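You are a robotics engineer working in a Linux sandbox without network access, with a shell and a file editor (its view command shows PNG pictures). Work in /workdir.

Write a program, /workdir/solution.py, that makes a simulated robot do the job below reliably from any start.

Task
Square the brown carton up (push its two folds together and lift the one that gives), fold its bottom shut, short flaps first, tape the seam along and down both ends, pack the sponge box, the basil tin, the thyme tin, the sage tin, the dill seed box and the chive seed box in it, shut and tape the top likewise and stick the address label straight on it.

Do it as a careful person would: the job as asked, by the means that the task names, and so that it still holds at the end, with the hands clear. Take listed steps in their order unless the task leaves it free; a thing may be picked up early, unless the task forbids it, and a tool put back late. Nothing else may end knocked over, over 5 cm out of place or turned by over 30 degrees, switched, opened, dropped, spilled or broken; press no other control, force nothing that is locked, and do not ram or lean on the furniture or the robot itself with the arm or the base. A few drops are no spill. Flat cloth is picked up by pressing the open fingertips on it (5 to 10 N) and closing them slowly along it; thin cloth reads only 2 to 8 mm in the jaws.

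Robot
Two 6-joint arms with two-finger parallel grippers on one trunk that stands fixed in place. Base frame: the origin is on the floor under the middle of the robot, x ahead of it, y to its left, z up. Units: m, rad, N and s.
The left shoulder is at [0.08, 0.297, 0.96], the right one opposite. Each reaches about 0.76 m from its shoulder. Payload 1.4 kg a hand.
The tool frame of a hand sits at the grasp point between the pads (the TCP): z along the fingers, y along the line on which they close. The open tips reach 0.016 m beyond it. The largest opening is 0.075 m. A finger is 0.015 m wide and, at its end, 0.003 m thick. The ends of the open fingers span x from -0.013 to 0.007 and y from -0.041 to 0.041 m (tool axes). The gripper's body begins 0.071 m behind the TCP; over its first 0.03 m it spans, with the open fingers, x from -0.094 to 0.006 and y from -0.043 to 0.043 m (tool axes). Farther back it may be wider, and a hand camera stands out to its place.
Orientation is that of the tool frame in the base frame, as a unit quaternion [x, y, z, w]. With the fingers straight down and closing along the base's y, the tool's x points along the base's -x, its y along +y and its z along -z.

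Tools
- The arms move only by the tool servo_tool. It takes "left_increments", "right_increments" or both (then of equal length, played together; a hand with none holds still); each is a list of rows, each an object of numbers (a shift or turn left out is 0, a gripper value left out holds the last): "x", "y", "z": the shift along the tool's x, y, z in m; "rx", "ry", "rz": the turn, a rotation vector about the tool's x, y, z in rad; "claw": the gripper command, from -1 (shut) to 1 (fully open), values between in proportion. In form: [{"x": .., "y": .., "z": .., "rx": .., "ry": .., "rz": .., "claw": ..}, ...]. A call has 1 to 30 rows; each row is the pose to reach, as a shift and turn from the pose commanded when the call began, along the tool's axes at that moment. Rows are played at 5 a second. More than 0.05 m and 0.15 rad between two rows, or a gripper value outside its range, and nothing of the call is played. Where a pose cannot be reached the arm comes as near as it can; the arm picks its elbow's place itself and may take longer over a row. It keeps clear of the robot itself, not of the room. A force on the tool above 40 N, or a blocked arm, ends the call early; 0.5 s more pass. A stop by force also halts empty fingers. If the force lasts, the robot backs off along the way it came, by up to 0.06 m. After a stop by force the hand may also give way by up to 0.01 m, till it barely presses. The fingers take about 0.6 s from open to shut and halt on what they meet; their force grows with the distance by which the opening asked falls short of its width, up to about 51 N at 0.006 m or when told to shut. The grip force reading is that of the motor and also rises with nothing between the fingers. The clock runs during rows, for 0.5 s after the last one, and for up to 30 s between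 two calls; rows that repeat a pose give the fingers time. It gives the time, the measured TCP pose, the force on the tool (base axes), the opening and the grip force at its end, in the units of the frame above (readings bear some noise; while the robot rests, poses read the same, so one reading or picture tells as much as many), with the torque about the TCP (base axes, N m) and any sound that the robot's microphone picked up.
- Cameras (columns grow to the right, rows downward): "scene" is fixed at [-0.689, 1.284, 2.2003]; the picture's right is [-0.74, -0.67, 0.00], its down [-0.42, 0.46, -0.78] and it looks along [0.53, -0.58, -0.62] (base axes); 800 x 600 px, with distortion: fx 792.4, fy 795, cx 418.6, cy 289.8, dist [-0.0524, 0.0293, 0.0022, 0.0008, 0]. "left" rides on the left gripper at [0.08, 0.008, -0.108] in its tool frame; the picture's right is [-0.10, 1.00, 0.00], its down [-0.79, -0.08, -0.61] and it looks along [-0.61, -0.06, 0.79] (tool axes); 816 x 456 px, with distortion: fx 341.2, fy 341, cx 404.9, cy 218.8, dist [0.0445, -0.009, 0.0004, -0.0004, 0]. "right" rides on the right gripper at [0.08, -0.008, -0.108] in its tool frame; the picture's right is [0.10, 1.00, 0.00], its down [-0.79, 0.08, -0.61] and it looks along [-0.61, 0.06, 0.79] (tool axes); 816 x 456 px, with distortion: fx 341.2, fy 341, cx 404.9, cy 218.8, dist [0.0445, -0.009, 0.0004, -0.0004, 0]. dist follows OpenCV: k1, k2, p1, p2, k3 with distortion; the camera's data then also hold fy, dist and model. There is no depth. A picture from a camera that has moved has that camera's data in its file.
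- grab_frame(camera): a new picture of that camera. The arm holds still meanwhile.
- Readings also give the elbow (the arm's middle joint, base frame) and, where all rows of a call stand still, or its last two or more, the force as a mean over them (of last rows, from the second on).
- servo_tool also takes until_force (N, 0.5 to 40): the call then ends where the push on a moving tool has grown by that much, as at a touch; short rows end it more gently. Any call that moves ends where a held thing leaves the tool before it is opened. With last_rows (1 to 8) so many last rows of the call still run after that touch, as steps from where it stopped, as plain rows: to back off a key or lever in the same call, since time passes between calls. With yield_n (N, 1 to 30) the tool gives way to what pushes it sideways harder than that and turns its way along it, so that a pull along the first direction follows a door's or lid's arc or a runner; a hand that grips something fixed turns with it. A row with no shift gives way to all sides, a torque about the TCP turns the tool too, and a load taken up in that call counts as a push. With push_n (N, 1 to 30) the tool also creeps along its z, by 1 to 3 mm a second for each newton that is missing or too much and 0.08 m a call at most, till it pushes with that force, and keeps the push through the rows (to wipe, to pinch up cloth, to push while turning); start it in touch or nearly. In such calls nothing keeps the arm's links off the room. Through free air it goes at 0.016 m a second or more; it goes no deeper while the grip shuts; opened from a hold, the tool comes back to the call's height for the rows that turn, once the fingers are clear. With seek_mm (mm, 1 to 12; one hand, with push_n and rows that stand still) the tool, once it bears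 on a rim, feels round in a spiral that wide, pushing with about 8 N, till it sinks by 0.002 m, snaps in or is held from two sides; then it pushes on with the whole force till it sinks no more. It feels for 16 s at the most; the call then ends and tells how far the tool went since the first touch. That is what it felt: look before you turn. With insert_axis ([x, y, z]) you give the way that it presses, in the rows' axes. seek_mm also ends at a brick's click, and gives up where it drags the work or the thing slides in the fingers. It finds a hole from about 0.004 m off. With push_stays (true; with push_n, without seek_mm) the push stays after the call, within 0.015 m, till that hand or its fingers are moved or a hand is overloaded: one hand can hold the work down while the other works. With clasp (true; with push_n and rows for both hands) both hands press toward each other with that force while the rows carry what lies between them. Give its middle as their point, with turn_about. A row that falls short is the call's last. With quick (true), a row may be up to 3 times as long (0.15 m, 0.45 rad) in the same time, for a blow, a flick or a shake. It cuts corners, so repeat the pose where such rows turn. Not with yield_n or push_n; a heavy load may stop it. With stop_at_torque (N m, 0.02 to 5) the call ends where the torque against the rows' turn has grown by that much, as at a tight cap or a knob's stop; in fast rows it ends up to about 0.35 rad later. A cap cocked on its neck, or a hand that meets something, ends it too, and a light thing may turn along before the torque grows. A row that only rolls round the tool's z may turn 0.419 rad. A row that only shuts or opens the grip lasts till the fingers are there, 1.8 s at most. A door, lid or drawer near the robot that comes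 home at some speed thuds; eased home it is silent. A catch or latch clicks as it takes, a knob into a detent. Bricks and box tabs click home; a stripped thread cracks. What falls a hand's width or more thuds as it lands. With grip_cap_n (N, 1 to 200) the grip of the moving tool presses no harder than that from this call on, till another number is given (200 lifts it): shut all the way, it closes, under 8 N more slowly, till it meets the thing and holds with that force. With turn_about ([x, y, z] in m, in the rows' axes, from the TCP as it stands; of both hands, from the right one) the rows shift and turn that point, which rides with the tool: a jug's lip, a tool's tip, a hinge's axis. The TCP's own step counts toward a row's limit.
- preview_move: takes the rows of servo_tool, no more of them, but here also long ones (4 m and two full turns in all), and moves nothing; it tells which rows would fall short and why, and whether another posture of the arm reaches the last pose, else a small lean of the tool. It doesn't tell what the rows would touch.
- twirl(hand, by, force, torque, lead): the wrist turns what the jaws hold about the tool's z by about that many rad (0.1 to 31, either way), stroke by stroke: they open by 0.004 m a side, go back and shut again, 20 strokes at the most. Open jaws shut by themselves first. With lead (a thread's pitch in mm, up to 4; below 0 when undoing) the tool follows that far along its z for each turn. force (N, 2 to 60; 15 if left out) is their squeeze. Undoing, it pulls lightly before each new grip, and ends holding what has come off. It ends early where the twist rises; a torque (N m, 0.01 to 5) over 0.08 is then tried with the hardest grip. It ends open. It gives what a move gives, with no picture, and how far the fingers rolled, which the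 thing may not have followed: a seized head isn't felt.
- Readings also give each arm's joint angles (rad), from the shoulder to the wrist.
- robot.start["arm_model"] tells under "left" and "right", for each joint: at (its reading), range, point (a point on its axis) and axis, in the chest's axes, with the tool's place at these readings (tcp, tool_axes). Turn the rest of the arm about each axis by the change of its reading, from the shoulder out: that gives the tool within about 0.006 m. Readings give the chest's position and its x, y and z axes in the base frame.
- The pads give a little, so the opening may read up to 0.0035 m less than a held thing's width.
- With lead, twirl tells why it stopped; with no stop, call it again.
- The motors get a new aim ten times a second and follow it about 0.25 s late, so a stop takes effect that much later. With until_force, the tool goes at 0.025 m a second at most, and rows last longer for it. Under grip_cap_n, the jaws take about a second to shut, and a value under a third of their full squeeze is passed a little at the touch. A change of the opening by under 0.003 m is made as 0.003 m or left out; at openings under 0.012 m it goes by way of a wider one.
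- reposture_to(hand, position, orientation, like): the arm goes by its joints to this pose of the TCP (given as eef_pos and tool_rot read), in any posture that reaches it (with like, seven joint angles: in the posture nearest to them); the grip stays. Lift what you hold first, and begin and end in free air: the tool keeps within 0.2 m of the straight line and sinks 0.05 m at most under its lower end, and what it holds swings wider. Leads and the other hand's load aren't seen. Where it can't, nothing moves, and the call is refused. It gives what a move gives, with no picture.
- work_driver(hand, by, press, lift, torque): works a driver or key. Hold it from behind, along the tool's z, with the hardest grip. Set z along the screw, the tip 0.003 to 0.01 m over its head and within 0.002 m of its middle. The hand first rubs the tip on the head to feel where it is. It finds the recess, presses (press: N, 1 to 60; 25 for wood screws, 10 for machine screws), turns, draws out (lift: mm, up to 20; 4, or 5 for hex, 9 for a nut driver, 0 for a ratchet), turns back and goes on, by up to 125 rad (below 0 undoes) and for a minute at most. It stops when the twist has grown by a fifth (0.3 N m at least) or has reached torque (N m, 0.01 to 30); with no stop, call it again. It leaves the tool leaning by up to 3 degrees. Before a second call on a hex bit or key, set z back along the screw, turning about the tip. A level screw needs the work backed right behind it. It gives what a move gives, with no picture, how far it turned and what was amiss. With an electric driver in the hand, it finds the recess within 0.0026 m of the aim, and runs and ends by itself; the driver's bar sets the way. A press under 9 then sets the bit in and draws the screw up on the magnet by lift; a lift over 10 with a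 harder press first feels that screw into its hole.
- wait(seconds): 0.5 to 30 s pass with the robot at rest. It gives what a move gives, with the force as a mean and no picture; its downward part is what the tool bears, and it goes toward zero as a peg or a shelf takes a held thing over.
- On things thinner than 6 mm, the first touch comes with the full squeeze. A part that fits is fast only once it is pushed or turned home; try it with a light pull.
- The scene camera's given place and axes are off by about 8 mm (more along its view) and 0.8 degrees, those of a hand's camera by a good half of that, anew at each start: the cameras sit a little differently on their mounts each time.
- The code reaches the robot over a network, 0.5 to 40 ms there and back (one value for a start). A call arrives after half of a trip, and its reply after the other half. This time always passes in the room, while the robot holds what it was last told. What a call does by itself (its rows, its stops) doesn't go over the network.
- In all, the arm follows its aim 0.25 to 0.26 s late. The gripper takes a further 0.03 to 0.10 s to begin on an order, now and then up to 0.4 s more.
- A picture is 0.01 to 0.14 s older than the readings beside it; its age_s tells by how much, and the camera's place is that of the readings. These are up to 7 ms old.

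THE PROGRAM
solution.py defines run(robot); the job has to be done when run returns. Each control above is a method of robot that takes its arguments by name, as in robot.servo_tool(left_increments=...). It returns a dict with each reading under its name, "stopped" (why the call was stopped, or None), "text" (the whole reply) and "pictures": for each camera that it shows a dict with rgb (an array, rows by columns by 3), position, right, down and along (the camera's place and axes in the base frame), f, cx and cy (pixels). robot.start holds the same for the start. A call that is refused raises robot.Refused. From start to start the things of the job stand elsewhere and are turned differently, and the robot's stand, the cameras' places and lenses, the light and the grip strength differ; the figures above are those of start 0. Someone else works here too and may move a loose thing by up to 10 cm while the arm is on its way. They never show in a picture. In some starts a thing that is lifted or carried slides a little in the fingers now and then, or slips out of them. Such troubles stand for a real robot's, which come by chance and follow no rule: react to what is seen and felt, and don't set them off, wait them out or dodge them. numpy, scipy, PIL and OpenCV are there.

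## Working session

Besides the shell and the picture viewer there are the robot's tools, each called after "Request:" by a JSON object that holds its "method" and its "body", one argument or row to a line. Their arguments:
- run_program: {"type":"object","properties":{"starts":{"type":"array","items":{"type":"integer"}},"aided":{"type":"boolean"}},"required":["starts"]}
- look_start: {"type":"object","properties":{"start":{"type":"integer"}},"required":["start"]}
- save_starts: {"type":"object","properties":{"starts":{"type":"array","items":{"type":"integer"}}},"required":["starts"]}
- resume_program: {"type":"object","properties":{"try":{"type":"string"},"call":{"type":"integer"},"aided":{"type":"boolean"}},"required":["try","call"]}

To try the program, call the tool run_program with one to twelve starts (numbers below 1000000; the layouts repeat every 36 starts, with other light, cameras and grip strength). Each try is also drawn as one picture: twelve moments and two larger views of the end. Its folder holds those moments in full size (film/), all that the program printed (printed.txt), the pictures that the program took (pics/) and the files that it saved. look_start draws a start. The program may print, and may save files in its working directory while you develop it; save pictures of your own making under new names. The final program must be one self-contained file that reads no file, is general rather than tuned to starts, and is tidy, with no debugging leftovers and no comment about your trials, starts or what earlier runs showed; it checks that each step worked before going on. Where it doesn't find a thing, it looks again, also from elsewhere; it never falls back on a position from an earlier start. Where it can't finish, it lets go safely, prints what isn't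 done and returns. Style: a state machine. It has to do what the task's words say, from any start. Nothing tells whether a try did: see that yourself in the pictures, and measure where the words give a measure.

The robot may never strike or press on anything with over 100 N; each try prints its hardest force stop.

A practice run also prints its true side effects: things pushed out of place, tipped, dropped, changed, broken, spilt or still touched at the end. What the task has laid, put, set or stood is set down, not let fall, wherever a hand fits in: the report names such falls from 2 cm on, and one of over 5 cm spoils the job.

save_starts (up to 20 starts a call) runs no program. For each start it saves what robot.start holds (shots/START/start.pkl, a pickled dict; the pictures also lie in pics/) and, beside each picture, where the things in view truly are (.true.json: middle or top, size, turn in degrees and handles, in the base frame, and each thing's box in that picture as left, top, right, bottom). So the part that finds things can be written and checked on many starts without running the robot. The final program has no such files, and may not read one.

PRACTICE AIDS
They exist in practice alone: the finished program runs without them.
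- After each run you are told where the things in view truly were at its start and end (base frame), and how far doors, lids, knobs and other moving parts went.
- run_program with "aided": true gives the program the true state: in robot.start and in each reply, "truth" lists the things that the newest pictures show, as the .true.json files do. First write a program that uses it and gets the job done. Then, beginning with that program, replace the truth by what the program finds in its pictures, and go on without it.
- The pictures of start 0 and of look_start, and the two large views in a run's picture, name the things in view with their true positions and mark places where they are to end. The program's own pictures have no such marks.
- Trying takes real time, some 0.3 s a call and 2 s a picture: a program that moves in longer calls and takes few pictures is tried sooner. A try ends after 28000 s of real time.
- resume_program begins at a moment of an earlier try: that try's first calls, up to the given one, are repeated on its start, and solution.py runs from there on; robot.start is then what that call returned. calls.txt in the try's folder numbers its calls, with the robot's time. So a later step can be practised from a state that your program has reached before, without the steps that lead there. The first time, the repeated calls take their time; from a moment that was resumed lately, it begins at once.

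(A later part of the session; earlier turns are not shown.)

```bash
cd /workdir; cat src/g_touches.py
```

```text
# ------------------------------------------------------------------ how the hands meet the things
# A touch is a tool pose and the force that its fingertip exerts, both in the carton's frame: x across
# the carton and away from the robot, y along it to the left, z up.


def fingertip(p, R, point=FINGERTIP):
    return pose(p, R) @ pose(-np.asarray(point))


def leaning(hand, lean, pitch=0.0):
    """Fingers down, with the wrist leaning out to the hand's own side."""
    return Ry(pitch) @ Rx(-SIDE[hand] * lean) @ DOWN


def on_flat(height, force=0.0):
    """Both hands on top of the flat carton."""
    return {hand: (fingertip((-0.01, 0.105 * side - 0.075, height), leaning(hand, 0.35, -0.15)), -Z * force)
            for hand, side in SIDE.items()}


def at_folds(angle, force=0.0, gap=0.0, height=0.0):
    """The left hand stops one fold of the flat carton while the right one lifts the other by an angle.

    At first the fingers stand nearly upright, so that they neither slip over the folds nor wedge them shut."""
    stop = vec(-0.01, 0.112 + gap, 0.001)
    fold = vec(-0.01, -0.11 - gap - 0.152 * np.cos(angle), max(0.152 * np.sin(angle), 0.004))
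    push, seat = unit(stop - fold) * force, -Z * (2 + force / 5) * (height == 0)
    left, right = (np.interp(deg(angle), (25, 50), leans) for leans in ((0.3, 0.5), (0.15, 0.6)))
    return {LEFT: (fingertip(stop + Z * height, leaning(LEFT, left, -0.15)), seat - push),
            RIGHT: (fingertip(fold + Z * height, leaning(RIGHT, right, -0.15)), push)}


def rising(lying, goal, angle, lift=0.0):
    """The middle of the open tube on its way from lying to standing, with z toward its bottom flaps."""
    height = WALL * np.cos(angle) + (HEIGHT / 2 + FLAP) * np.sin(angle) + lift
    return raised(blend(lying, goal, angle / (np.pi / 2)), height) @ pose(R=Ry(angle - np.pi / 2))


def on_flap(hand, slant, tilt=0.0, drop=0.0, depth=0.028):
    """The jaws round the edge of the tube's upper long flap, in the frame that rising gives."""
    side = SIDE[hand]
    R = axes((0, -side * np.sin(slant), -np.cos(slant)), (0, side * np.cos(slant), -np.sin(slant)))
    return pose((WALL - BOARD / 2, side * 0.04, HEIGHT / 2 + FLAP), Ry(tilt)) @ pose((drop, 0, -depth), R)


def flipping(hand, slant, lying, goal):
    """The poses that stand the tube up: lift the flap's edge with open jaws, then pinch it and turn it upright."""
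    start, caged = rising(lying, goal, 0), rad(30)
    reach = [start @ on_flap(hand, slant, caged, depth=depth) for depth in (-0.035, 0.028)]
    tip = [rising(lying, goal, a) @ on_flap(hand, slant, caged - a, 0.02) for a in np.linspace(0, caged, 3)]
    pinch = rising(lying, goal, caged) @ on_flap(hand, slant, depth=0.02)
    turn = [rising(lying, goal, a, 0.025) @ on_flap(hand, slant, depth=0.02) for a in np.linspace(caged, np.pi / 2, 6)]
    return reach, tip, pinch, turn


def at_ends(gap=0.0, force=0.0, height=-0.022):
    """The closed fingertips on the two short walls."""
    return {hand: (fingertip((0, side * (END + 0.003 + gap), height), leaning(hand, rad(30), 0.3 * side - 0.4)),
                   -Y * side * force) for hand, side in SIDE.items()}


def on_short_flaps(angle, force=0.0, gap=0.0):
    touches, lean = {}, rad(np.interp(deg(angle), (0, 90, 140, 160), (30, 15, 0, -4)))
    for hand, side in SIDE.items():
        out, along = vec(0, side * np.cos(angle), np.sin(angle)), vec(0, -side * np.sin(angle), np.cos(angle))
        radius = np.interp(deg(angle), (90, 170), (0.052, 0.044))
        p = vec(-0.032, side * (END - BOARD / 2), 0) + along * radius + out * (0.005 + gap)
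        touches[hand] = fingertip(p, leaning(hand, lean)), -out * force
    return touches


def on_long_flap(hand, angle, radius, force=NO_FORCE, gap=0.0):
    """The left hand works the far flap and the right hand the near one; a force's x points inward."""
    side = SIDE[hand]
    out, along = vec(side * np.cos(angle), 0, np.sin(angle)), vec(-side * np.sin(angle), 0, np.cos(angle))
    p = vec(side * (WALL - BOARD / 2), 0, 0) + along * radius + out * (0.002 + gap)
    if hand == LEFT:
        R = leaning(hand, rad(45), -angle / 9)
    else:
        R = leaning(hand, rad(45), angle / 9 - rad(25)) @ Rz(-np.pi / 2)
    return fingertip(p, R, (0.007, -side * 0.003, 0.016)), force * vec(-side, 1, 1)


def spreading(out, height=0.0, force=0.0):
    """Each hand inside the long flap that the other one folds, so far out beyond the wall."""
    touches = {}
    for hand, side in SIDE.items():
        T = on_long_flap(hand, 0, 0.06 + height, gap=BOARD - 2 * WALL - out)[0]
        touches[hand] = shifted(T, Y * side * 0.014), -X * side * force
    return touches


def astride(height=0.0, force=NO_FORCE):
    """The left hand's open fingers on both long flaps."""
    return {LEFT: (fingertip((0, 0.05, 0.004 + height), leaning(LEFT, rad(15)) @ Rz(np.pi / 2), (0.007, 0, 0.016)), force)}


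def on_corner(height=0.0, force=0.0):
    """Both left fingertips, edge on so that they don't sink in, on the far corner of the top and out of the tape gun's way."""
    R = Rz(rad(50)) @ Ry(rad(64)) @ DOWN @ Rz(rad(178))
    return {LEFT: (fingertip((0.058, 0.055, 0.003 + height), R, (0.007, 0, 0.016)), -Z * force)}


def on_axle(x, z, pitch, gap=0.0, force=0.0):
    """The closed fingertips as an axle through the short walls, for the carton to swing on."""
    return {hand: (fingertip((x - 0.004 * side, side * (END + 0.002 + gap), z), leaning(hand, rad(38), rad(pitch))),
                   force * vec(0, -side, 0.07)) for hand, side in SIDE.items()}


def on_seam(along, height, lean=0.0):
    """The tape gun with its roller so far along the seam and over the top, leaning forward by some degrees."""
    return pose((0, along, 0.003 + height), Rx(-rad(lean)) @ np.column_stack([-Z, -Y, -X])) @ pose(-ROLLER)


# The right tool in the gun's frame: for moving it about, and for taping with its nose down.
CARRYING_HOLDS = [pose((-0.068, -0.017, 0), Ry(-lean) @ DOWN) for lean in (0.55, 0.4, 0.25, 0.1)]
TAPING_HOLD = pose((-0.045, -0.017, 0), DOWN @ Rz(np.pi))


def bearing(G, hold, force=NO_FORCE):
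    """The right hand's command for having the gun at G, with its roller exerting a force."""
    T, back = G @ hold, inv(hold)
    return pressing(RIGHT, T, GUN_WEIGHT, apply(back, GUN_CENTRE)) @ inv(T) @ pressing(RIGHT, T, force, apply(back, ROLLER))


def packing_lean(along):
    """The hand fits in the carton only if it leans the more, the farther along it reaches."""
    return rad(5) + 6.5 * along


def on_ware(ware, lean):
    return fingertip((0, 0, ware.size[2] / 2 - 0.015), Ry(-lean) @ np.diag([1.0, -1, -1]))


def in_carton(ware, lean, across, along, height):
    """The left tool holding a ware so high over the carton's floor, in the floor's frame."""
    R = Rz(np.pi / 2) @ Rx(-8 * across) @ Ry(lean - packing_lean(along))
    return pose((across, along, height + ware.size[2] / 2), R) @ on_ware(ware, lean)


def shaft(floor):
    """The open carton's walls and flaps, as boxes."""
    sides = ((WALL - BOARD, END), (END - BOARD, WALL)) * 2
    return [(floor @ pose(R=Rz(k * np.pi / 2)) @ pose((inside + 0.03, 0, 0.085)), vec(0.03, span + 0.06, 0.085))
            for k, (inside, span) in enumerate(sides)]


def on_label(along=0.0, height=0.0):
    """The right jaws round the label's free end, pointing down along it, in the label's frame."""
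    R = Ry(rad(40)) @ Rz(rad(-18)) @ np.column_stack([Y, Z, X])
    return fingertip((along - 0.045, 0, height), R, (-0.003, 0, 0.016))


def unrolling(slope, height=0.0):
    """The right hand holding the label taut at a slope in degrees, with its other end stuck where it belongs."""
    return raised(LABEL_PLACE, height) @ on_label(0.0897 - 0.087 * np.cos(rad(slope)), 0.0103 + 0.087 * np.sin(rad(slope)))


def smoothing(along, height=0.0, force=0.0):
    return {LEFT: (fingertip(apply(LABEL_PLACE, (along, 0, height)), leaning(LEFT, rad(30))), -Z * force)}


# What the hands must be able to reach in each step.
SQUARING = [at_folds(0, gap=0.008), at_folds(rad(45))]
SQUARED = [at_folds(rad(75)), *({LEFT: (T, NO_FORCE)} for T in flipping(LEFT, rad(30), pose(), pose())[0])]
FOLDING_YAWS = (0, 10, 20)
FOLDING = [on_short_flaps(0, gap=0.02), on_short_flaps(rad(90)),
           {hand: on_long_flap(hand, 0, 0.061, gap=0.02) for hand in HANDS},
           {hand: on_long_flap(hand, 0, -0.015, gap=0.015) for hand in HANDS}]
TAPING = [on_seam(-0.15, -0.06), on_seam(-0.16, 0.03), on_seam(-0.11, 0.018), on_seam(0.03, 0.012, 26), on_seam(0.125, 0.012, 52),
          on_seam(0.125, -0.066, 33), on_seam(0.155, -0.04, 40), on_seam(0.15, 0.035, 45)]
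# The axle's place and the hands' pitch in each quarter turn: up till the carton hangs aslant, back, down onto
# its far edge, and forward over that edge.
FIRST_QUARTER = [(-0.055, 0.125, -55), (-0.04, 0.197, 8), (-0.075, 0.197, 8), (-0.07, 0.181, 8), (-0.025, 0.173, 12),
                 (0.005, 0.158, 15), (0.015, 0.132, 15)]
SECOND_QUARTER = [(-0.045, WALL, -30), (-0.04, 0.14, 10), (-0.1, 0.14, 10), (-0.095, 0.121, 10), (-0.05, 0.12, 12),
                  (-0.02, 0.11, 15), (-0.01, 0.095, 15)]
TURNING = [on_axle(x, z + TABLE - BOTTOM_UP, pitch, 0.02) for x, z, pitch in FIRST_QUARTER[::2] + SECOND_QUARTER[::2]]
PACKING = [{LEFT: (raised(in_carton(ware, 0, ware.across, ware.along, ware.base), TABLE + 0.008 - UPRIGHT), NO_FORCE)}
           for ware in WARES[:4]]
LABELLING = [{RIGHT: (unrolling(slope, height), NO_FORCE)} for slope, height in ((52, 0.05), (2, 0))] + [smoothing(-0.05)]
# The closed fingers push the first ware against the near wall.
MAKING_ROOM = [fingertip((across, 0.006, height), Rz(np.pi / 2) @ Rx(roll) @ Ry(-0.1) @ np.diag([1.0, -1, -1]))
               for across, height, roll in ((0.035, 0.06, -0.15), (0.035, 0.026, -0.15), (-0.014, 0.026, 0.05), (0, 0.07, 0))]
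```

```bash
cd /workdir; sed -n 1,260p src/h_job.py
```

```text
# ------------------------------------------------------------------ the job

class State(Enum):
    SURVEY = 'find the things'
    SQUARE = 'square the carton up'
    STAND = 'stand it bottom up'
    FOLD_SHORT = 'fold the short flaps'
    FOLD_LONG = 'fold the long flaps'
    TAPE = 'tape the seam'
    TURN = 'turn the carton upright'
    PACK = 'pack the goods'
    RETURN_GUN = 'put the tape gun back'
    LABEL = 'stick the label on'
    DONE = 'done'


class Job:
    """Each state looks at the work and, unless it finds its step done, acts and comes round to look again."""

    def __init__(self, rig, bench, eyes):
        self.rig, self.bench, self.eyes = rig, bench, eyes
        self.hold = None
        self.packed = []
        self.squeeze = 20

    # ---- helpers

    def commands(self, frame, touches):
        return {hand: self.rig.poised(hand, frame @ T, frame[:3, :3] @ force) for hand, (T, force) in touches.items()}

    def work(self, frame, *touches, **options):
        self.rig.move(*(self.commands(frame, touch) for touch in touches), **options)

    def reach(self, frame, touches, opening=0.0):
        """Bring the hands through free air to these touches, and make sure that the carton is still there."""
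        for hand, T in self.commands(frame, touches).items():
            self.rig.travel(hand, T, opening)
        self.eyes.confirm_carton(touches)

    def room(self, hand, poses, ignore, enough=0.015):
        """How freely a hand can take these poses, up to what is enough."""
        joints = [inverse(hand, T) for T in poses]
        return min(min(enough, enough * margin / 0.15, self.rig.clearance(hand, q, 0.04, ignore)) for q, margin in joints)

    def parking(self):
        """The gun turned on its board so that the right hand can take it either way round."""
        def parked(back, turn):
            return self.bench.station @ pose((-back, 0.015, 0), Rz(rad(turn))) @ pose((-0.04, -0.012, 0))

        def worth(way):
            rooms = [self.room(RIGHT, [parked(*way) @ hold], ('gun', 'board', 'table', 'carton'), 0.03)
                     for hold in (TAPING_HOLD, *CARRYING_HOLDS)]
            return min(rooms[0], max(rooms[1:])) - 0.03 * abs(way[0] - 0.12) - 1e-4 * abs(way[1] - 60)

        return parked(*max(grid((0.12, 0.105, 0.09, 0.075), (50, 60, 70, 80)), key=worth))

    def expect(self, **changes):
        self.bench.set_carton(replace(self.bench.carton, **changes))

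    def site(self, carton, yaws, touches, held=(), beyond=0.0):
        """The best place for a carton, turned by one of the yaws, for these touches, with the gun held so and room beyond it."""
        rig, yaws = self.rig, rad(yaws)
        height = 0 if carton.lie is Lie.TUBE else carton.crease[2, 3] - TABLE
        low, high = carton.bounds[0], carton.bounds[1] + X * beyond
        outline = balls(np.unique(np.r_[grid(np.linspace(low[0], high[0], 7), (low[1], high[1]), (0.004, high[2])),
                                        grid((low[0], high[0]), np.linspace(low[1], high[1], 9), (0.004, high[2]))], axis=0))
        poses = [(hand, raised(T, height), NO_LOAD) for touch in touches for hand, (T, _) in touch.items()]
        poses += [(RIGHT, raised(G, height) @ TAPING_HOLD, carried(inv(TAPING_HOLD), GUN_SHAPE)) for G in held]
        things = rig.around(('carton', 'table'))
        others = rig.around(('carton', 'table', 'gun')) if held else things
        things = things + list(gun_boxes(self.parking).values())

        def worth(place):
            ring = carried(place, outline)
            rooms = [rig.gaps(ring, things).min(), self.bench.on_the_table(ring) + 0.05]
            if min(rooms) < 0.002:
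                return min(rooms) - 1
            arms = {}
            for hand, T, load in poses:
                q, margin = inverse(hand, place @ T)
                if margin < -0.4:
                    return margin
                arms[hand] = rig.shape(hand, q, 0.0)
                rooms += [0.1 * margin, rig.gaps(np.r_[arms[hand], carried(place @ T, load)], others).min()]
                if len(load):
                    rooms.append(between(arms[LEFT], arms[RIGHT]))
            rooms = np.minimum(rooms, 0.02)
            return rooms.min() + rooms.mean() - 0.01 * norm(apart(place, carton.place) * vec(1, 0.1))

        if min(yaws) - 0.1 < yaw_of(carton.place) < max(yaws) + 0.1:
            staying = worth(carton.place) + 0.008
        else:
            staying = -np.inf
        if staying > 0.04:
            return carton.place
        places = grid(np.arange(0.32, 0.58, 0.03), np.arange(-0.18, 0.23, 0.03), yaws)
        x, y, yaw = max(places, key=lambda place: worth(standing_at(*place)))
        best = max((standing_at(x + dx, y + dy, yaw) for dx, dy in grid(*[(-0.012, 0, 0.012)] * 2)), key=worth)
        return carton.place if staying >= worth(best) else best

    def shove(self, goal):
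        """Slide the standing carton between the fingertips to another place; false if it is there already."""
        carton = self.bench.carton
        if goal is carton.place:
            return False
        start, end = carton.crease, replace(carton, place=goal).crease
        self.reach(start, at_ends(0.025, height=0.005))
        self.work(start, at_ends(force=3), speed=0.04, dwell=1)
        self.rig.move(*(self.commands(blend(start, end, t), at_ends(force=3)) for t in np.linspace(0, 1, 7)[1:]),
                      speed=0.05, turn=0.25, dwell=2)
        self.expect(place=goal)
        self.work(end, at_ends(0.025, height=0.005), speed=0.05)
        return True

    def settle(self, yaws, touches, **needs):
        """Bring the standing carton to where these touches can be made; gives the frame of its upper crease."""
        if self.shove(self.site(self.bench.carton, yaws, touches, **needs)):
            self.eyes.find_carton()
        return self.bench.carton.crease

    def recover(self, trouble):
        """Come clear after a step that failed, lay down what is still held, and look at what became of the things."""
        rig, bench = self.rig, self.bench
        if isinstance(trouble, Slipped) and self.hold is not None:
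            G = rig.at(RIGHT) @ inv(self.hold)
            self.release_gun(standing_at(G[0, 3], G[1, 3], yaw_of(G), GUN_HEIGHT))
        for hand in HANDS:
            rig.back_off(hand)
        if self.hold is not None:
            self.park_gun()
        if bench.carton:
            self.eyes.find_carton()

    # ---- squaring and standing up

    def square(self):
        tube = self.eyes.find_carton()
        if tube.opening > rad(72):
            return State.STAND
        if tube.opening < rad(10):
            self.drag(self.site(tube, (-10, 0, 10), SQUARING))
        self.open_up(self.bench.carton)
        return State.SQUARE

    def drag(self, goal):
        start = self.bench.carton.place
        if goal is start:
            return
        self.reach(start, on_flat(0.05))
        self.work(start, on_flat(0.015), on_flat(0.009, 6), speed=0.06, dwell=2)
        self.rig.move(*(self.commands(blend(start, goal, t), on_flat(0.009, 6)) for t in (0.33, 0.67, 1)),
                      speed=0.04, turn=0.2, dwell=2)
        self.expect(place=goal)
        self.work(goal, on_flat(0.05))
        self.eyes.find_carton()

    def open_up(self, tube):
        """Push the folds together, then lay the tube over the other way so that it springs back to square."""
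        C, start = tube.place, tube.opening * (tube.opening > rad(10))
        goal = self.site(replace(tube, place=C @ pose(-0.12 * Y), opening=rad(150)), (-10, 0, 10), SQUARED)
        self.reach(C, at_folds(start, gap=0.008, height=0.05))
        self.work(C, at_folds(start, gap=0.008), speed=0.05)
        self.work(C, at_folds(start, gap=-0.003), speed=0.02, dwell=1)
        self.work(C, at_folds(start, 5), speed=0.03, dwell=1)
        if not start:
            self.break_open(C)
        easing = ((35, 14, 0), (45, 10, 0), (55, 7, 0.15), (65, 5, 0.4), (75, 3, 1))
        self.rig.move(*(self.commands(blend(C, goal, part), at_folds(rad(angle), force))
                        for angle, force, part in easing if rad(angle) > start), speed=0.04, turn=0.3, dwell=1)

        def over(angle, inward=0.0, down=0.0, gap=0.0):
            return {RIGHT: (at_folds(rad(angle), gap=gap, height=1.5 * gap)[RIGHT][0], vec(0, inward, -down))}

        self.work(goal, over(88, 3, 3), over(88, 3, 10), speed=0.04, dwell=1)
        self.work(goal, *({LEFT: at_folds(0, gap=gap, height=height)[LEFT]} for gap, height in ((0.04, 0.04), (0.12, 0.12), (0.24, 0.2))))
        self.work(goal, over(100, 2, 9), over(112, 1, 7), over(125, 0, 5), over(140, 0, 4), over(150, 0, 3), speed=0.05, dwell=10)
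        self.work(goal, *(over(angle, gap=0.003) for angle in (135, 120, 105, 90, 75)), over(75, gap=0.03), speed=0.06)
        self.expect(place=goal, opening=rad(85))

    def break_open(self, C):
        """Squeeze the flat carton and lift one fold; if it gives, the fingertips come nearer to each other."""
        def span():
            return norm(np.subtract(*(apply(self.rig.at(hand), FINGERTIP) for hand in HANDS)))

        self.work(C, at_folds(rad(3), 12), at_folds(rad(5), self.squeeze), speed=0.03, dwell=3)
        flat = span()
        self.work(C, *(at_folds(rad(angle), self.squeeze) for angle in (10, 18)), at_folds(rad(26), 18), speed=0.04, dwell=2)
        if flat - span() < 0.004:
            self.work(C, at_folds(rad(14), 12), at_folds(0, 6), at_folds(0, gap=0.008), speed=0.05)
            self.squeeze += 2
            raise Trouble('the folds did not give')

    def stand(self):
        rig, carton = self.rig, self.bench.carton
        if carton.lie is Lie.BOTTOM_UP:
            return State.FOLD_SHORT
        lying = carton.place @ pose(-Y * 0.076 * np.cos(carton.opening))
        goal = self.site(replace(carton, lie=Lie.BOTTOM_UP), FOLDING_YAWS, FOLDING)

        def worth(way):
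            reach, tip, pinch, turn = flipping(*way, lying, goal)
            return self.room(way[0], reach + tip + turn, ('carton',)) - 0.01 * way[1]

        hand, slant = max(itertools.product(HANDS, rad((30, 45, 60))), key=worth)
        reach, tip, pinch, turn = flipping(hand, slant, lying, goal)
        rig.travel(OTHER[hand], REST[OTHER[hand]])
        rig.travel(hand, reach[0], 0.04)
        self.eyes.confirm_carton([hand])
        try:
            rig.follow(hand, reach[1], *tip, speed=0.05)
            rig.follow(hand, pinch, speed=0.03, opening={hand: 0}, dwell=3, grip_cap_n=200)
            rig.follow(hand, *turn, speed=0.08, dwell=1)
            rig.follow(hand, raised(turn[-1], -0.028), speed=0.03, dwell=1)
        finally:
            rig.grip(hand, 0.04)
            rig.follow(hand, rig.aim[hand] @ pose(-Z * 0.05))
            self.eyes.find_carton(Carton(goal, Lie.BOTTOM_UP, carton.opening), carton)
        return State.STAND

    # ---- folding

    def spread(self, B):
        """Bend the long flaps out a little: leaning in, they would bar the way of the short ones."""
        self.reach(B, spreading(-0.025, 0.04))
        self.work(B, spreading(-0.025), spreading(0, force=2), spreading(0.018, force=3), speed=0.05, dwell=6)
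        self.work(B, spreading(-0.015), spreading(-0.015, 0.04), speed=0.06)
        self.eyes.find_carton()

    def fold_short(self):
        flaps = self.bench.carton.flaps
        if flaps[1::2].min() > rad(78):
            return State.FOLD_LONG
        B = self.settle(FOLDING_YAWS, FOLDING)
        if flaps[::2].max() > rad(1.5):
            self.spread(B)
            return State.FOLD_SHORT
        self.reach(B, on_short_flaps(0, gap=0.025))
        self.work(B, *(on_short_flaps(a, 4) for a in rad(np.linspace(0, 160, 17))), speed=0.06)
        self.rig.wait(8)
        self.work(B, *(on_short_flaps(a) for a in rad(np.linspace(160, 60, 11))), on_short_flaps(rad(60), gap=0.03), speed=0.06)
        self.expect(flaps=rad((0, 86, 0, 86)))
        self.eyes.find_carton()
        return State.FOLD_SHORT

    def fold_long(self):
        flaps = self.bench.carton.flaps
        if flaps[::2].min() > rad(40):
            return State.TAPE
        B = self.settle(FOLDING_YAWS, FOLDING)
        for hand in (RIGHT, LEFT):
            if flaps[2 if hand == RIGHT else 0] <= rad(40):
                self.fold_flap(B, hand, beside_folded=hand == LEFT or flaps[0] > rad(40))
        self.eyes.find_carton()
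        return State.FOLD_LONG

    def fold_flap(self, B, hand, beside_folded):
        """Fold one long flap down while the other hand keeps the carton from sliding."""
        other, stop = OTHER[hand], -0.015 if beside_folded else 0.035
```

```bash
cd /workdir; sed -n 260,510p src/h_job.py
```

```text
        def folding(angle, pressed=True):
            radius = 0.061 - angle / 9000
            push = 4.4 * min(1, angle / 12) * vec(np.cos(rad(angle)), 0, -np.sin(rad(angle)) - 0.3) * pressed
            return {hand: on_long_flap(hand, rad(angle), radius, -8 * Z if angle == 90 and pressed else push),
                    other: on_long_flap(other, rad(1.6 * push[0]) * (stop > 0), stop, push * X, gap=0.002 * (angle == 90))}

        self.reach(B, {other: on_long_flap(other, 0, max(stop, 0.01), gap=0.022), hand: on_long_flap(hand, 0, 0.061, gap=0.022)})
        self.work(B, {other: on_long_flap(other, 0, stop, gap=0.015)})
        self.work(B, *map(folding, (0, 6, 12, 20, 30, 45, 60, 75, 88, 90)), speed=0.04)
        self.rig.wait(7)
        self.work(B, *({hand: folding(angle, False)[hand]} for angle in (80, 65, 50, 35, 20)),
                  {other: on_long_flap(other, 0, max(stop, 0.01), gap=0.022), hand: on_long_flap(hand, rad(15), 0.075, gap=0.02)}, speed=0.06)
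        flaps = self.bench.carton.flaps.copy()
        flaps[2 if hand == RIGHT else 0] = rad(52)
        self.expect(flaps=flaps)

    # ---- taping

    def take_gun(self, hold):
        rig = self.rig
        for _ in range(3):
            G = self.bench.gun
            rig.travel(RIGHT, raised(G @ hold, 0.07), 0.05)
            if apart(self.eyes.find_gun(), G)[0] < 0.015:
                break
        G = self.bench.gun
        rig.follow(RIGHT, raised(G @ hold, 0.045), G @ hold, speed=0.05, dwell=1)
        rig.grip(RIGHT, 0)
        if abs(rig.width(RIGHT) - HANDLE_WIDTH) > 0.005:
            rig.grip(RIGHT, 0.05)
            raise Trouble('the hand missed the tape gun')
        self.hold, rig.loads[RIGHT] = hold, carried(inv(hold), GUN_SHAPE)
        self.bench.set_gun(None)
        return G

    def put_gun(self, G):
        rig, hold = self.rig, self.hold
        rig.follow(RIGHT, bearing(raised(G, 0.003), hold), speed=0.05)
        rig.follow(RIGHT, G @ hold, speed=0.03, dwell=1)
        self.release_gun(G)

    def release_gun(self, G):
        self.hold, self.rig.loads[RIGHT] = None, NO_LOAD
        self.bench.set_gun(G)
        self.rig.grip(RIGHT, 0.05)
        self.rig.follow(RIGHT, raised(self.rig.aim[RIGHT], 0.07))
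        self.eyes.find_gun()

    def park_gun(self):
        self.rig.travel(RIGHT, bearing(raised(self.parking, 0.05), self.hold), speed=0.15)
        self.put_gun(self.parking)

    def move_gun(self, goal):
        """Carry the gun low over its board to another place on it."""
        way = [raised(blend(self.bench.gun, goal, t), height) for t in (0, 0.5, 1) for height in (0, 0.04)]
        start = self.take_gun(max(CARRYING_HOLDS, key=lambda hold: self.room(RIGHT, [G @ hold for G in way], ('gun', 'board'))))
        self.rig.follow(RIGHT, *(bearing(raised(blend(start, goal, t), 0.03), self.hold) for t in np.linspace(0, 1, 5)), speed=0.07)
        self.put_gun(goal)

    def tape(self):
        rig, bench = self.rig, self.bench
        if bench.carton.flaps.min() > rad(80):
            return State.TURN if bench.carton.lie is Lie.BOTTOM_UP else State.RETURN_GUN
        if apart(bench.gun, self.parking)[1] > rad(20):
            self.move_gun(self.parking)
        B = self.settle((48, 56, 64), [astride(), on_corner()], held=TAPING)
        G = self.take_gun(TAPING_HOLD)
        rig.follow(RIGHT, bearing(raised(G, 0.06), self.hold), speed=0.08)
        rig.travel(RIGHT, bearing(B @ on_seam(-0.16, 0.03), self.hold), speed=0.15)
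        self.reach(B, astride(0.09), 0.055)
        self.hold = self.eyes.find_hold(self.hold)
        rig.loads[RIGHT] = carried(inv(self.hold), GUN_SHAPE)
        self.lay_tape(B)
        rig.travel(LEFT, REST[LEFT])
        self.park_gun()
        self.eyes.find_carton()
        return State.TAPE

    def lay_tape(self, B):
        """Roll the tape up one short wall, along the seam and down the other, then cut it."""
        rig = self.rig

        def gun(along, height, lean=0, push=NO_FORCE):
            return {RIGHT: bearing(B @ on_seam(along, height, lean), self.hold, B[:3, :3] @ push)}

        def left(touch):
            return self.commands(B, touch)

        rig.move(gun(-0.16, -0.05), speed=0.08)
        self.work(B, astride(0.06), astride(0.01), astride(force=-20 * Z), speed=0.05, dwell=2)
        self.expect(flaps=rad([90] * 4))
        rig.move(gun(-0.14, -0.06), gun(-0.125, -0.06, 0, 6.5 * Y) | left(astride(force=-20 * Z - 4 * Y)), speed=0.04, dwell=2)
        rig.move(gun(-0.125, -0.008, 0, 6.5 * Y), speed=0.03, dwell=1)
        rig.move(gun(-0.128, -0.004) | left(astride(force=-20 * Z)), gun(-0.128, 0.012), gun(-0.108, 0.018),
                 gun(-0.102, 0.0115, 0, -7 * Z), speed=0.04, dwell=1)
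        rig.move(gun(-0.05, 0.0115, 0, -7 * Z), speed=0.03, dwell=1)
        self.work(B, astride(0.06), speed=0.06)
        rig.travel(LEFT, left(on_corner(0.025))[LEFT], 0)
        self.work(B, on_corner(force=2), on_corner(force=20), speed=0.06, dwell=2)
        rig.move(gun(0.03, 0.0115, 26, -7 * Z), gun(0.105, 0.0115, 52, -7 * Z), speed=0.05, turn=0.3, dwell=1)
        rig.move(gun(0.11, 0.014, 52), gun(0.129, 0.012, 52), gun(0.13, -0.008, 52), gun(0.125, -0.012, 52, -5.5 * Y), speed=0.04, dwell=1)
        rig.move(gun(0.125, -0.066, 52, -5.5 * Y), speed=0.03, dwell=1)
        for lean in (40, 33):
            rig.move(gun(0.125, -0.066, lean, -5.5 * Y), speed=0.04, turn=0.25, dwell=2)
        rig.move(gun(0.135, -0.066, 36), gun(0.155, -0.04, 40), speed=0.05)
        self.work(B, on_corner(force=2), speed=0.05, dwell=1)
        rig.move(gun(0.15, 0.035, 45) | left(on_corner(0.04)), gun(0.03, 0.045, 26), gun(-0.08, 0.05), speed=0.09)

    def return_gun(self):
        distance, angle = apart(self.bench.gun, self.bench.station)
        if distance < 0.02 and angle < rad(12):
            return State.LABEL
        self.move_gun(self.bench.station)
        return State.RETURN_GUN

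    # ---- turning over and packing

    def turn(self):
        carton = self.bench.carton
        if carton.lie is Lie.UPRIGHT:
            return State.PACK
        if carton.lie is Lie.BOTTOM_UP:
            self.settle((-8, 0, 8), TURNING, beyond=0.05)
            self.swing(FIRST_QUARTER, Lie.ON_SIDE)
        else:
            self.swing(SECOND_QUARTER, Lie.UPRIGHT)
        return State.TURN

    def swing(self, way, lie):
        """Lift the carton on an off-centre axle, so that it swings, and roll it on to a quarter turn."""
        carton, (start, top, *roll) = self.bench.carton, np.array(way)
        C = carton.place
        self.reach(C, on_axle(*start, gap=0.02))
        try:
            self.work(C, on_axle(*start, force=8), speed=0.05, dwell=1)
            self.work(C, *(on_axle(*start + (top - start) * t, force=8) for t in (0.35, 0.7, 1)), speed=0.04, turn=0.3, dwell=2)
            self.work(C, *(on_axle(*stop, force=8) for stop in roll), speed=0.04, dwell=2)
            self.work(C, on_axle(*roll[-1], gap=0.02), speed=0.05)
        finally:
            self.eyes.find_carton(Carton(C @ pose(X * roll[-1][0]), lie, carton.opening), carton)

    def pack(self):
        waiting = [ware for ware in WARES if ware not in self.packed]
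        if not waiting:
            return State.FOLD_SHORT
        if not self.packed:
            if self.bench.carton.flaps[::2].max() > rad(1.5):
                self.spread(self.settle(FOLDING_YAWS, FOLDING))
            self.settle((-35, -20, -5), PACKING)
            self.rig.travel(RIGHT, REST[RIGHT])
        self.stow(waiting[0], self.pick(waiting[0]))
        self.eyes.find_carton()
        return State.PACK

    def pick(self, ware):
        """Take a ware by its top with the left hand; gives the hand's lean."""
        rig, opening, ideal = self.rig, min(JAW, ware.size[1] + 0.022), packing_lean(ware.along)
        ways = grid(rad(np.arange(0, 360, 45 if ware.round else 180)), ideal + rad((-25, -15, -8, 0, 8)))
        for _ in range(3):
            place = self.bench.wares[ware.name]

            def worth(way):
                q, margin = inverse(LEFT, place @ pose(R=Rz(way[0])) @ on_ware(ware, way[1]))
                room = rig.clearance(LEFT, q, opening, ('table', 'tray', ware.name))
                return 3 * min(margin, 0.15) + 40 * min(room, 0.012) - 0.02 * abs(q[5]) - 0.3 * abs(way[1] - ideal)

            turn, lean = max(ways, key=worth)
            grasp = pose(R=Rz(turn)) @ on_ware(ware, lean)
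            rig.travel(LEFT, raised(place @ grasp, 0.06), opening)
            if apart(self.eyes.find_ware(ware), place)[0] < 0.015:
                break
        T = self.bench.wares[ware.name] @ grasp
        rig.follow(LEFT, raised(T, 0.035), T, speed=0.06, dwell=1)
        rig.grip(LEFT, 0, force=15)
        if abs(rig.width(LEFT) - ware.size[1]) > 0.005:
            rig.grip(LEFT, opening)
            raise Trouble(f'the hand missed the {ware.name}')
        rig.loads[LEFT] = balls(inv(grasp)[:3, 3], ware.size[2] / 2 + 0.005)
        rig.follow(LEFT, raised(T, 0.06))
        self.bench.forget(ware.name)
        return lean

    def stow(self, ware, lean):
        rig, floor = self.rig, raised(self.bench.carton.place, 0.008)
        boxes, held = shaft(floor) + rig.around(('carton', 'table')), inv(on_ware(ware, lean))

        def fitted(across, along, height, room, hold):
            T = floor @ in_carton(ware, lean, across, along, height)
            T = rig.eased(LEFT, T, held[:3, 3], boxes, ware.size[1] + 0.006, room, hold)
            thing = inv(floor) @ T @ held
            return raised(T, height + abs(thing[2, :3]) @ ware.size / 2 - thing[2, 3])

        over = 0.006 + max(other.base + other.size[2] for other in self.packed or [ware])
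        way = [fitted(0, 0.023, height, 0.012, 0.3) for height in (0.19, 0.14, 0.11, over + 0.015)]
        down = [fitted(ware.across, ware.along, over, 0.005, 1), fitted(ware.across, ware.along, ware.base + 0.003, 0.005, 2)]
        rig.travel(LEFT, way[0])
        try:
            rig.follow(LEFT, *way[1:], speed=0.08)
            rig.follow(LEFT, *down, speed=0.04, dwell=1)
            rig.loads[LEFT] = NO_LOAD
            rig.grip(LEFT, ware.size[1] + 0.008)
            self.packed.append(ware)
            rig.follow(LEFT, raised(down[-1], max(0.03, over - ware.base)), way[-1], speed=0.05)
            if ware is WARES[0]:
                rig.grip(LEFT, 0)
                rig.follow(LEFT, *(rig.eased(LEFT, floor @ T, FINGERTIP, boxes, 0.0, 0.005, 2) for T in MAKING_ROOM), speed=0.04)
        finally:
            rig.loads[LEFT] = NO_LOAD
            rig.follow(LEFT, *way[2::-1])

    # ---- labelling

    def label(self):
        rig = self.rig
        B = self.settle((-10, 0, 10), LABELLING)
        L = self.eyes.find_label()
        if L is None:
            return State.DONE
        rig.travel(RIGHT, L @ on_label(-0.03, 0.06), 0.024)
        rig.follow(RIGHT, L @ on_label(-0.03, 0.004), L @ on_label(), speed=0.04, dwell=1)
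        rig.follow(RIGHT, L @ on_label(0.003, 0.009), speed=0.02, dwell=2, opening={RIGHT: 0.01})
        rig.follow(RIGHT, L @ on_label(0.005, 0.012), speed=0.02, dwell=1)
        rig.grip(RIGHT, 0, force=20)
        rig.follow(RIGHT, L @ on_label(0.008, 0.035), L @ on_label(0.02, 0.07), L @ on_label(0.02, 0.15), speed=0.04)
        self.lay_label(B)
        return State.LABEL

    def lay_label(self, B):
        """Set the hanging end down, lay the rest after it, and hold it down while the jaws let go."""
        rig = self.rig
        self.reach(B, smoothing(0.13, 0.06))
        rig.follow(RIGHT, B @ unrolling(52, 0.065), speed=0.1)
        rig.follow(RIGHT, B @ unrolling(52, 0.035), speed=0.06, dwell=3)
        B = B @ self.eyes.find_hanging_label(B)
        rig.follow(RIGHT, B @ unrolling(52, 0.02), *(B @ unrolling(slope) for slope in (52, 42, 30, 20, 10, 2)), speed=0.035, dwell=1)
        self.work(B, smoothing(0.047, 0.02), smoothing(0.047, force=4), speed=0.06, dwell=1)
        self.work(B, smoothing(-0.005, force=4), speed=0.04, dwell=1)
        rig.follow(RIGHT, B @ unrolling(2, 0.004), opening={RIGHT: 0.01}, dwell=3)
        rig.follow(RIGHT, B @ pose(-0.04 * Y) @ unrolling(2, 0.004), speed=0.03)
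        rig.follow(RIGHT, B @ pose(-0.1 * Y) @ unrolling(2, 0.04))
        self.work(B, smoothing(-0.048, force=4), speed=0.04, dwell=2)
        self.work(B, smoothing(-0.048, 0.05), speed=0.06)
```

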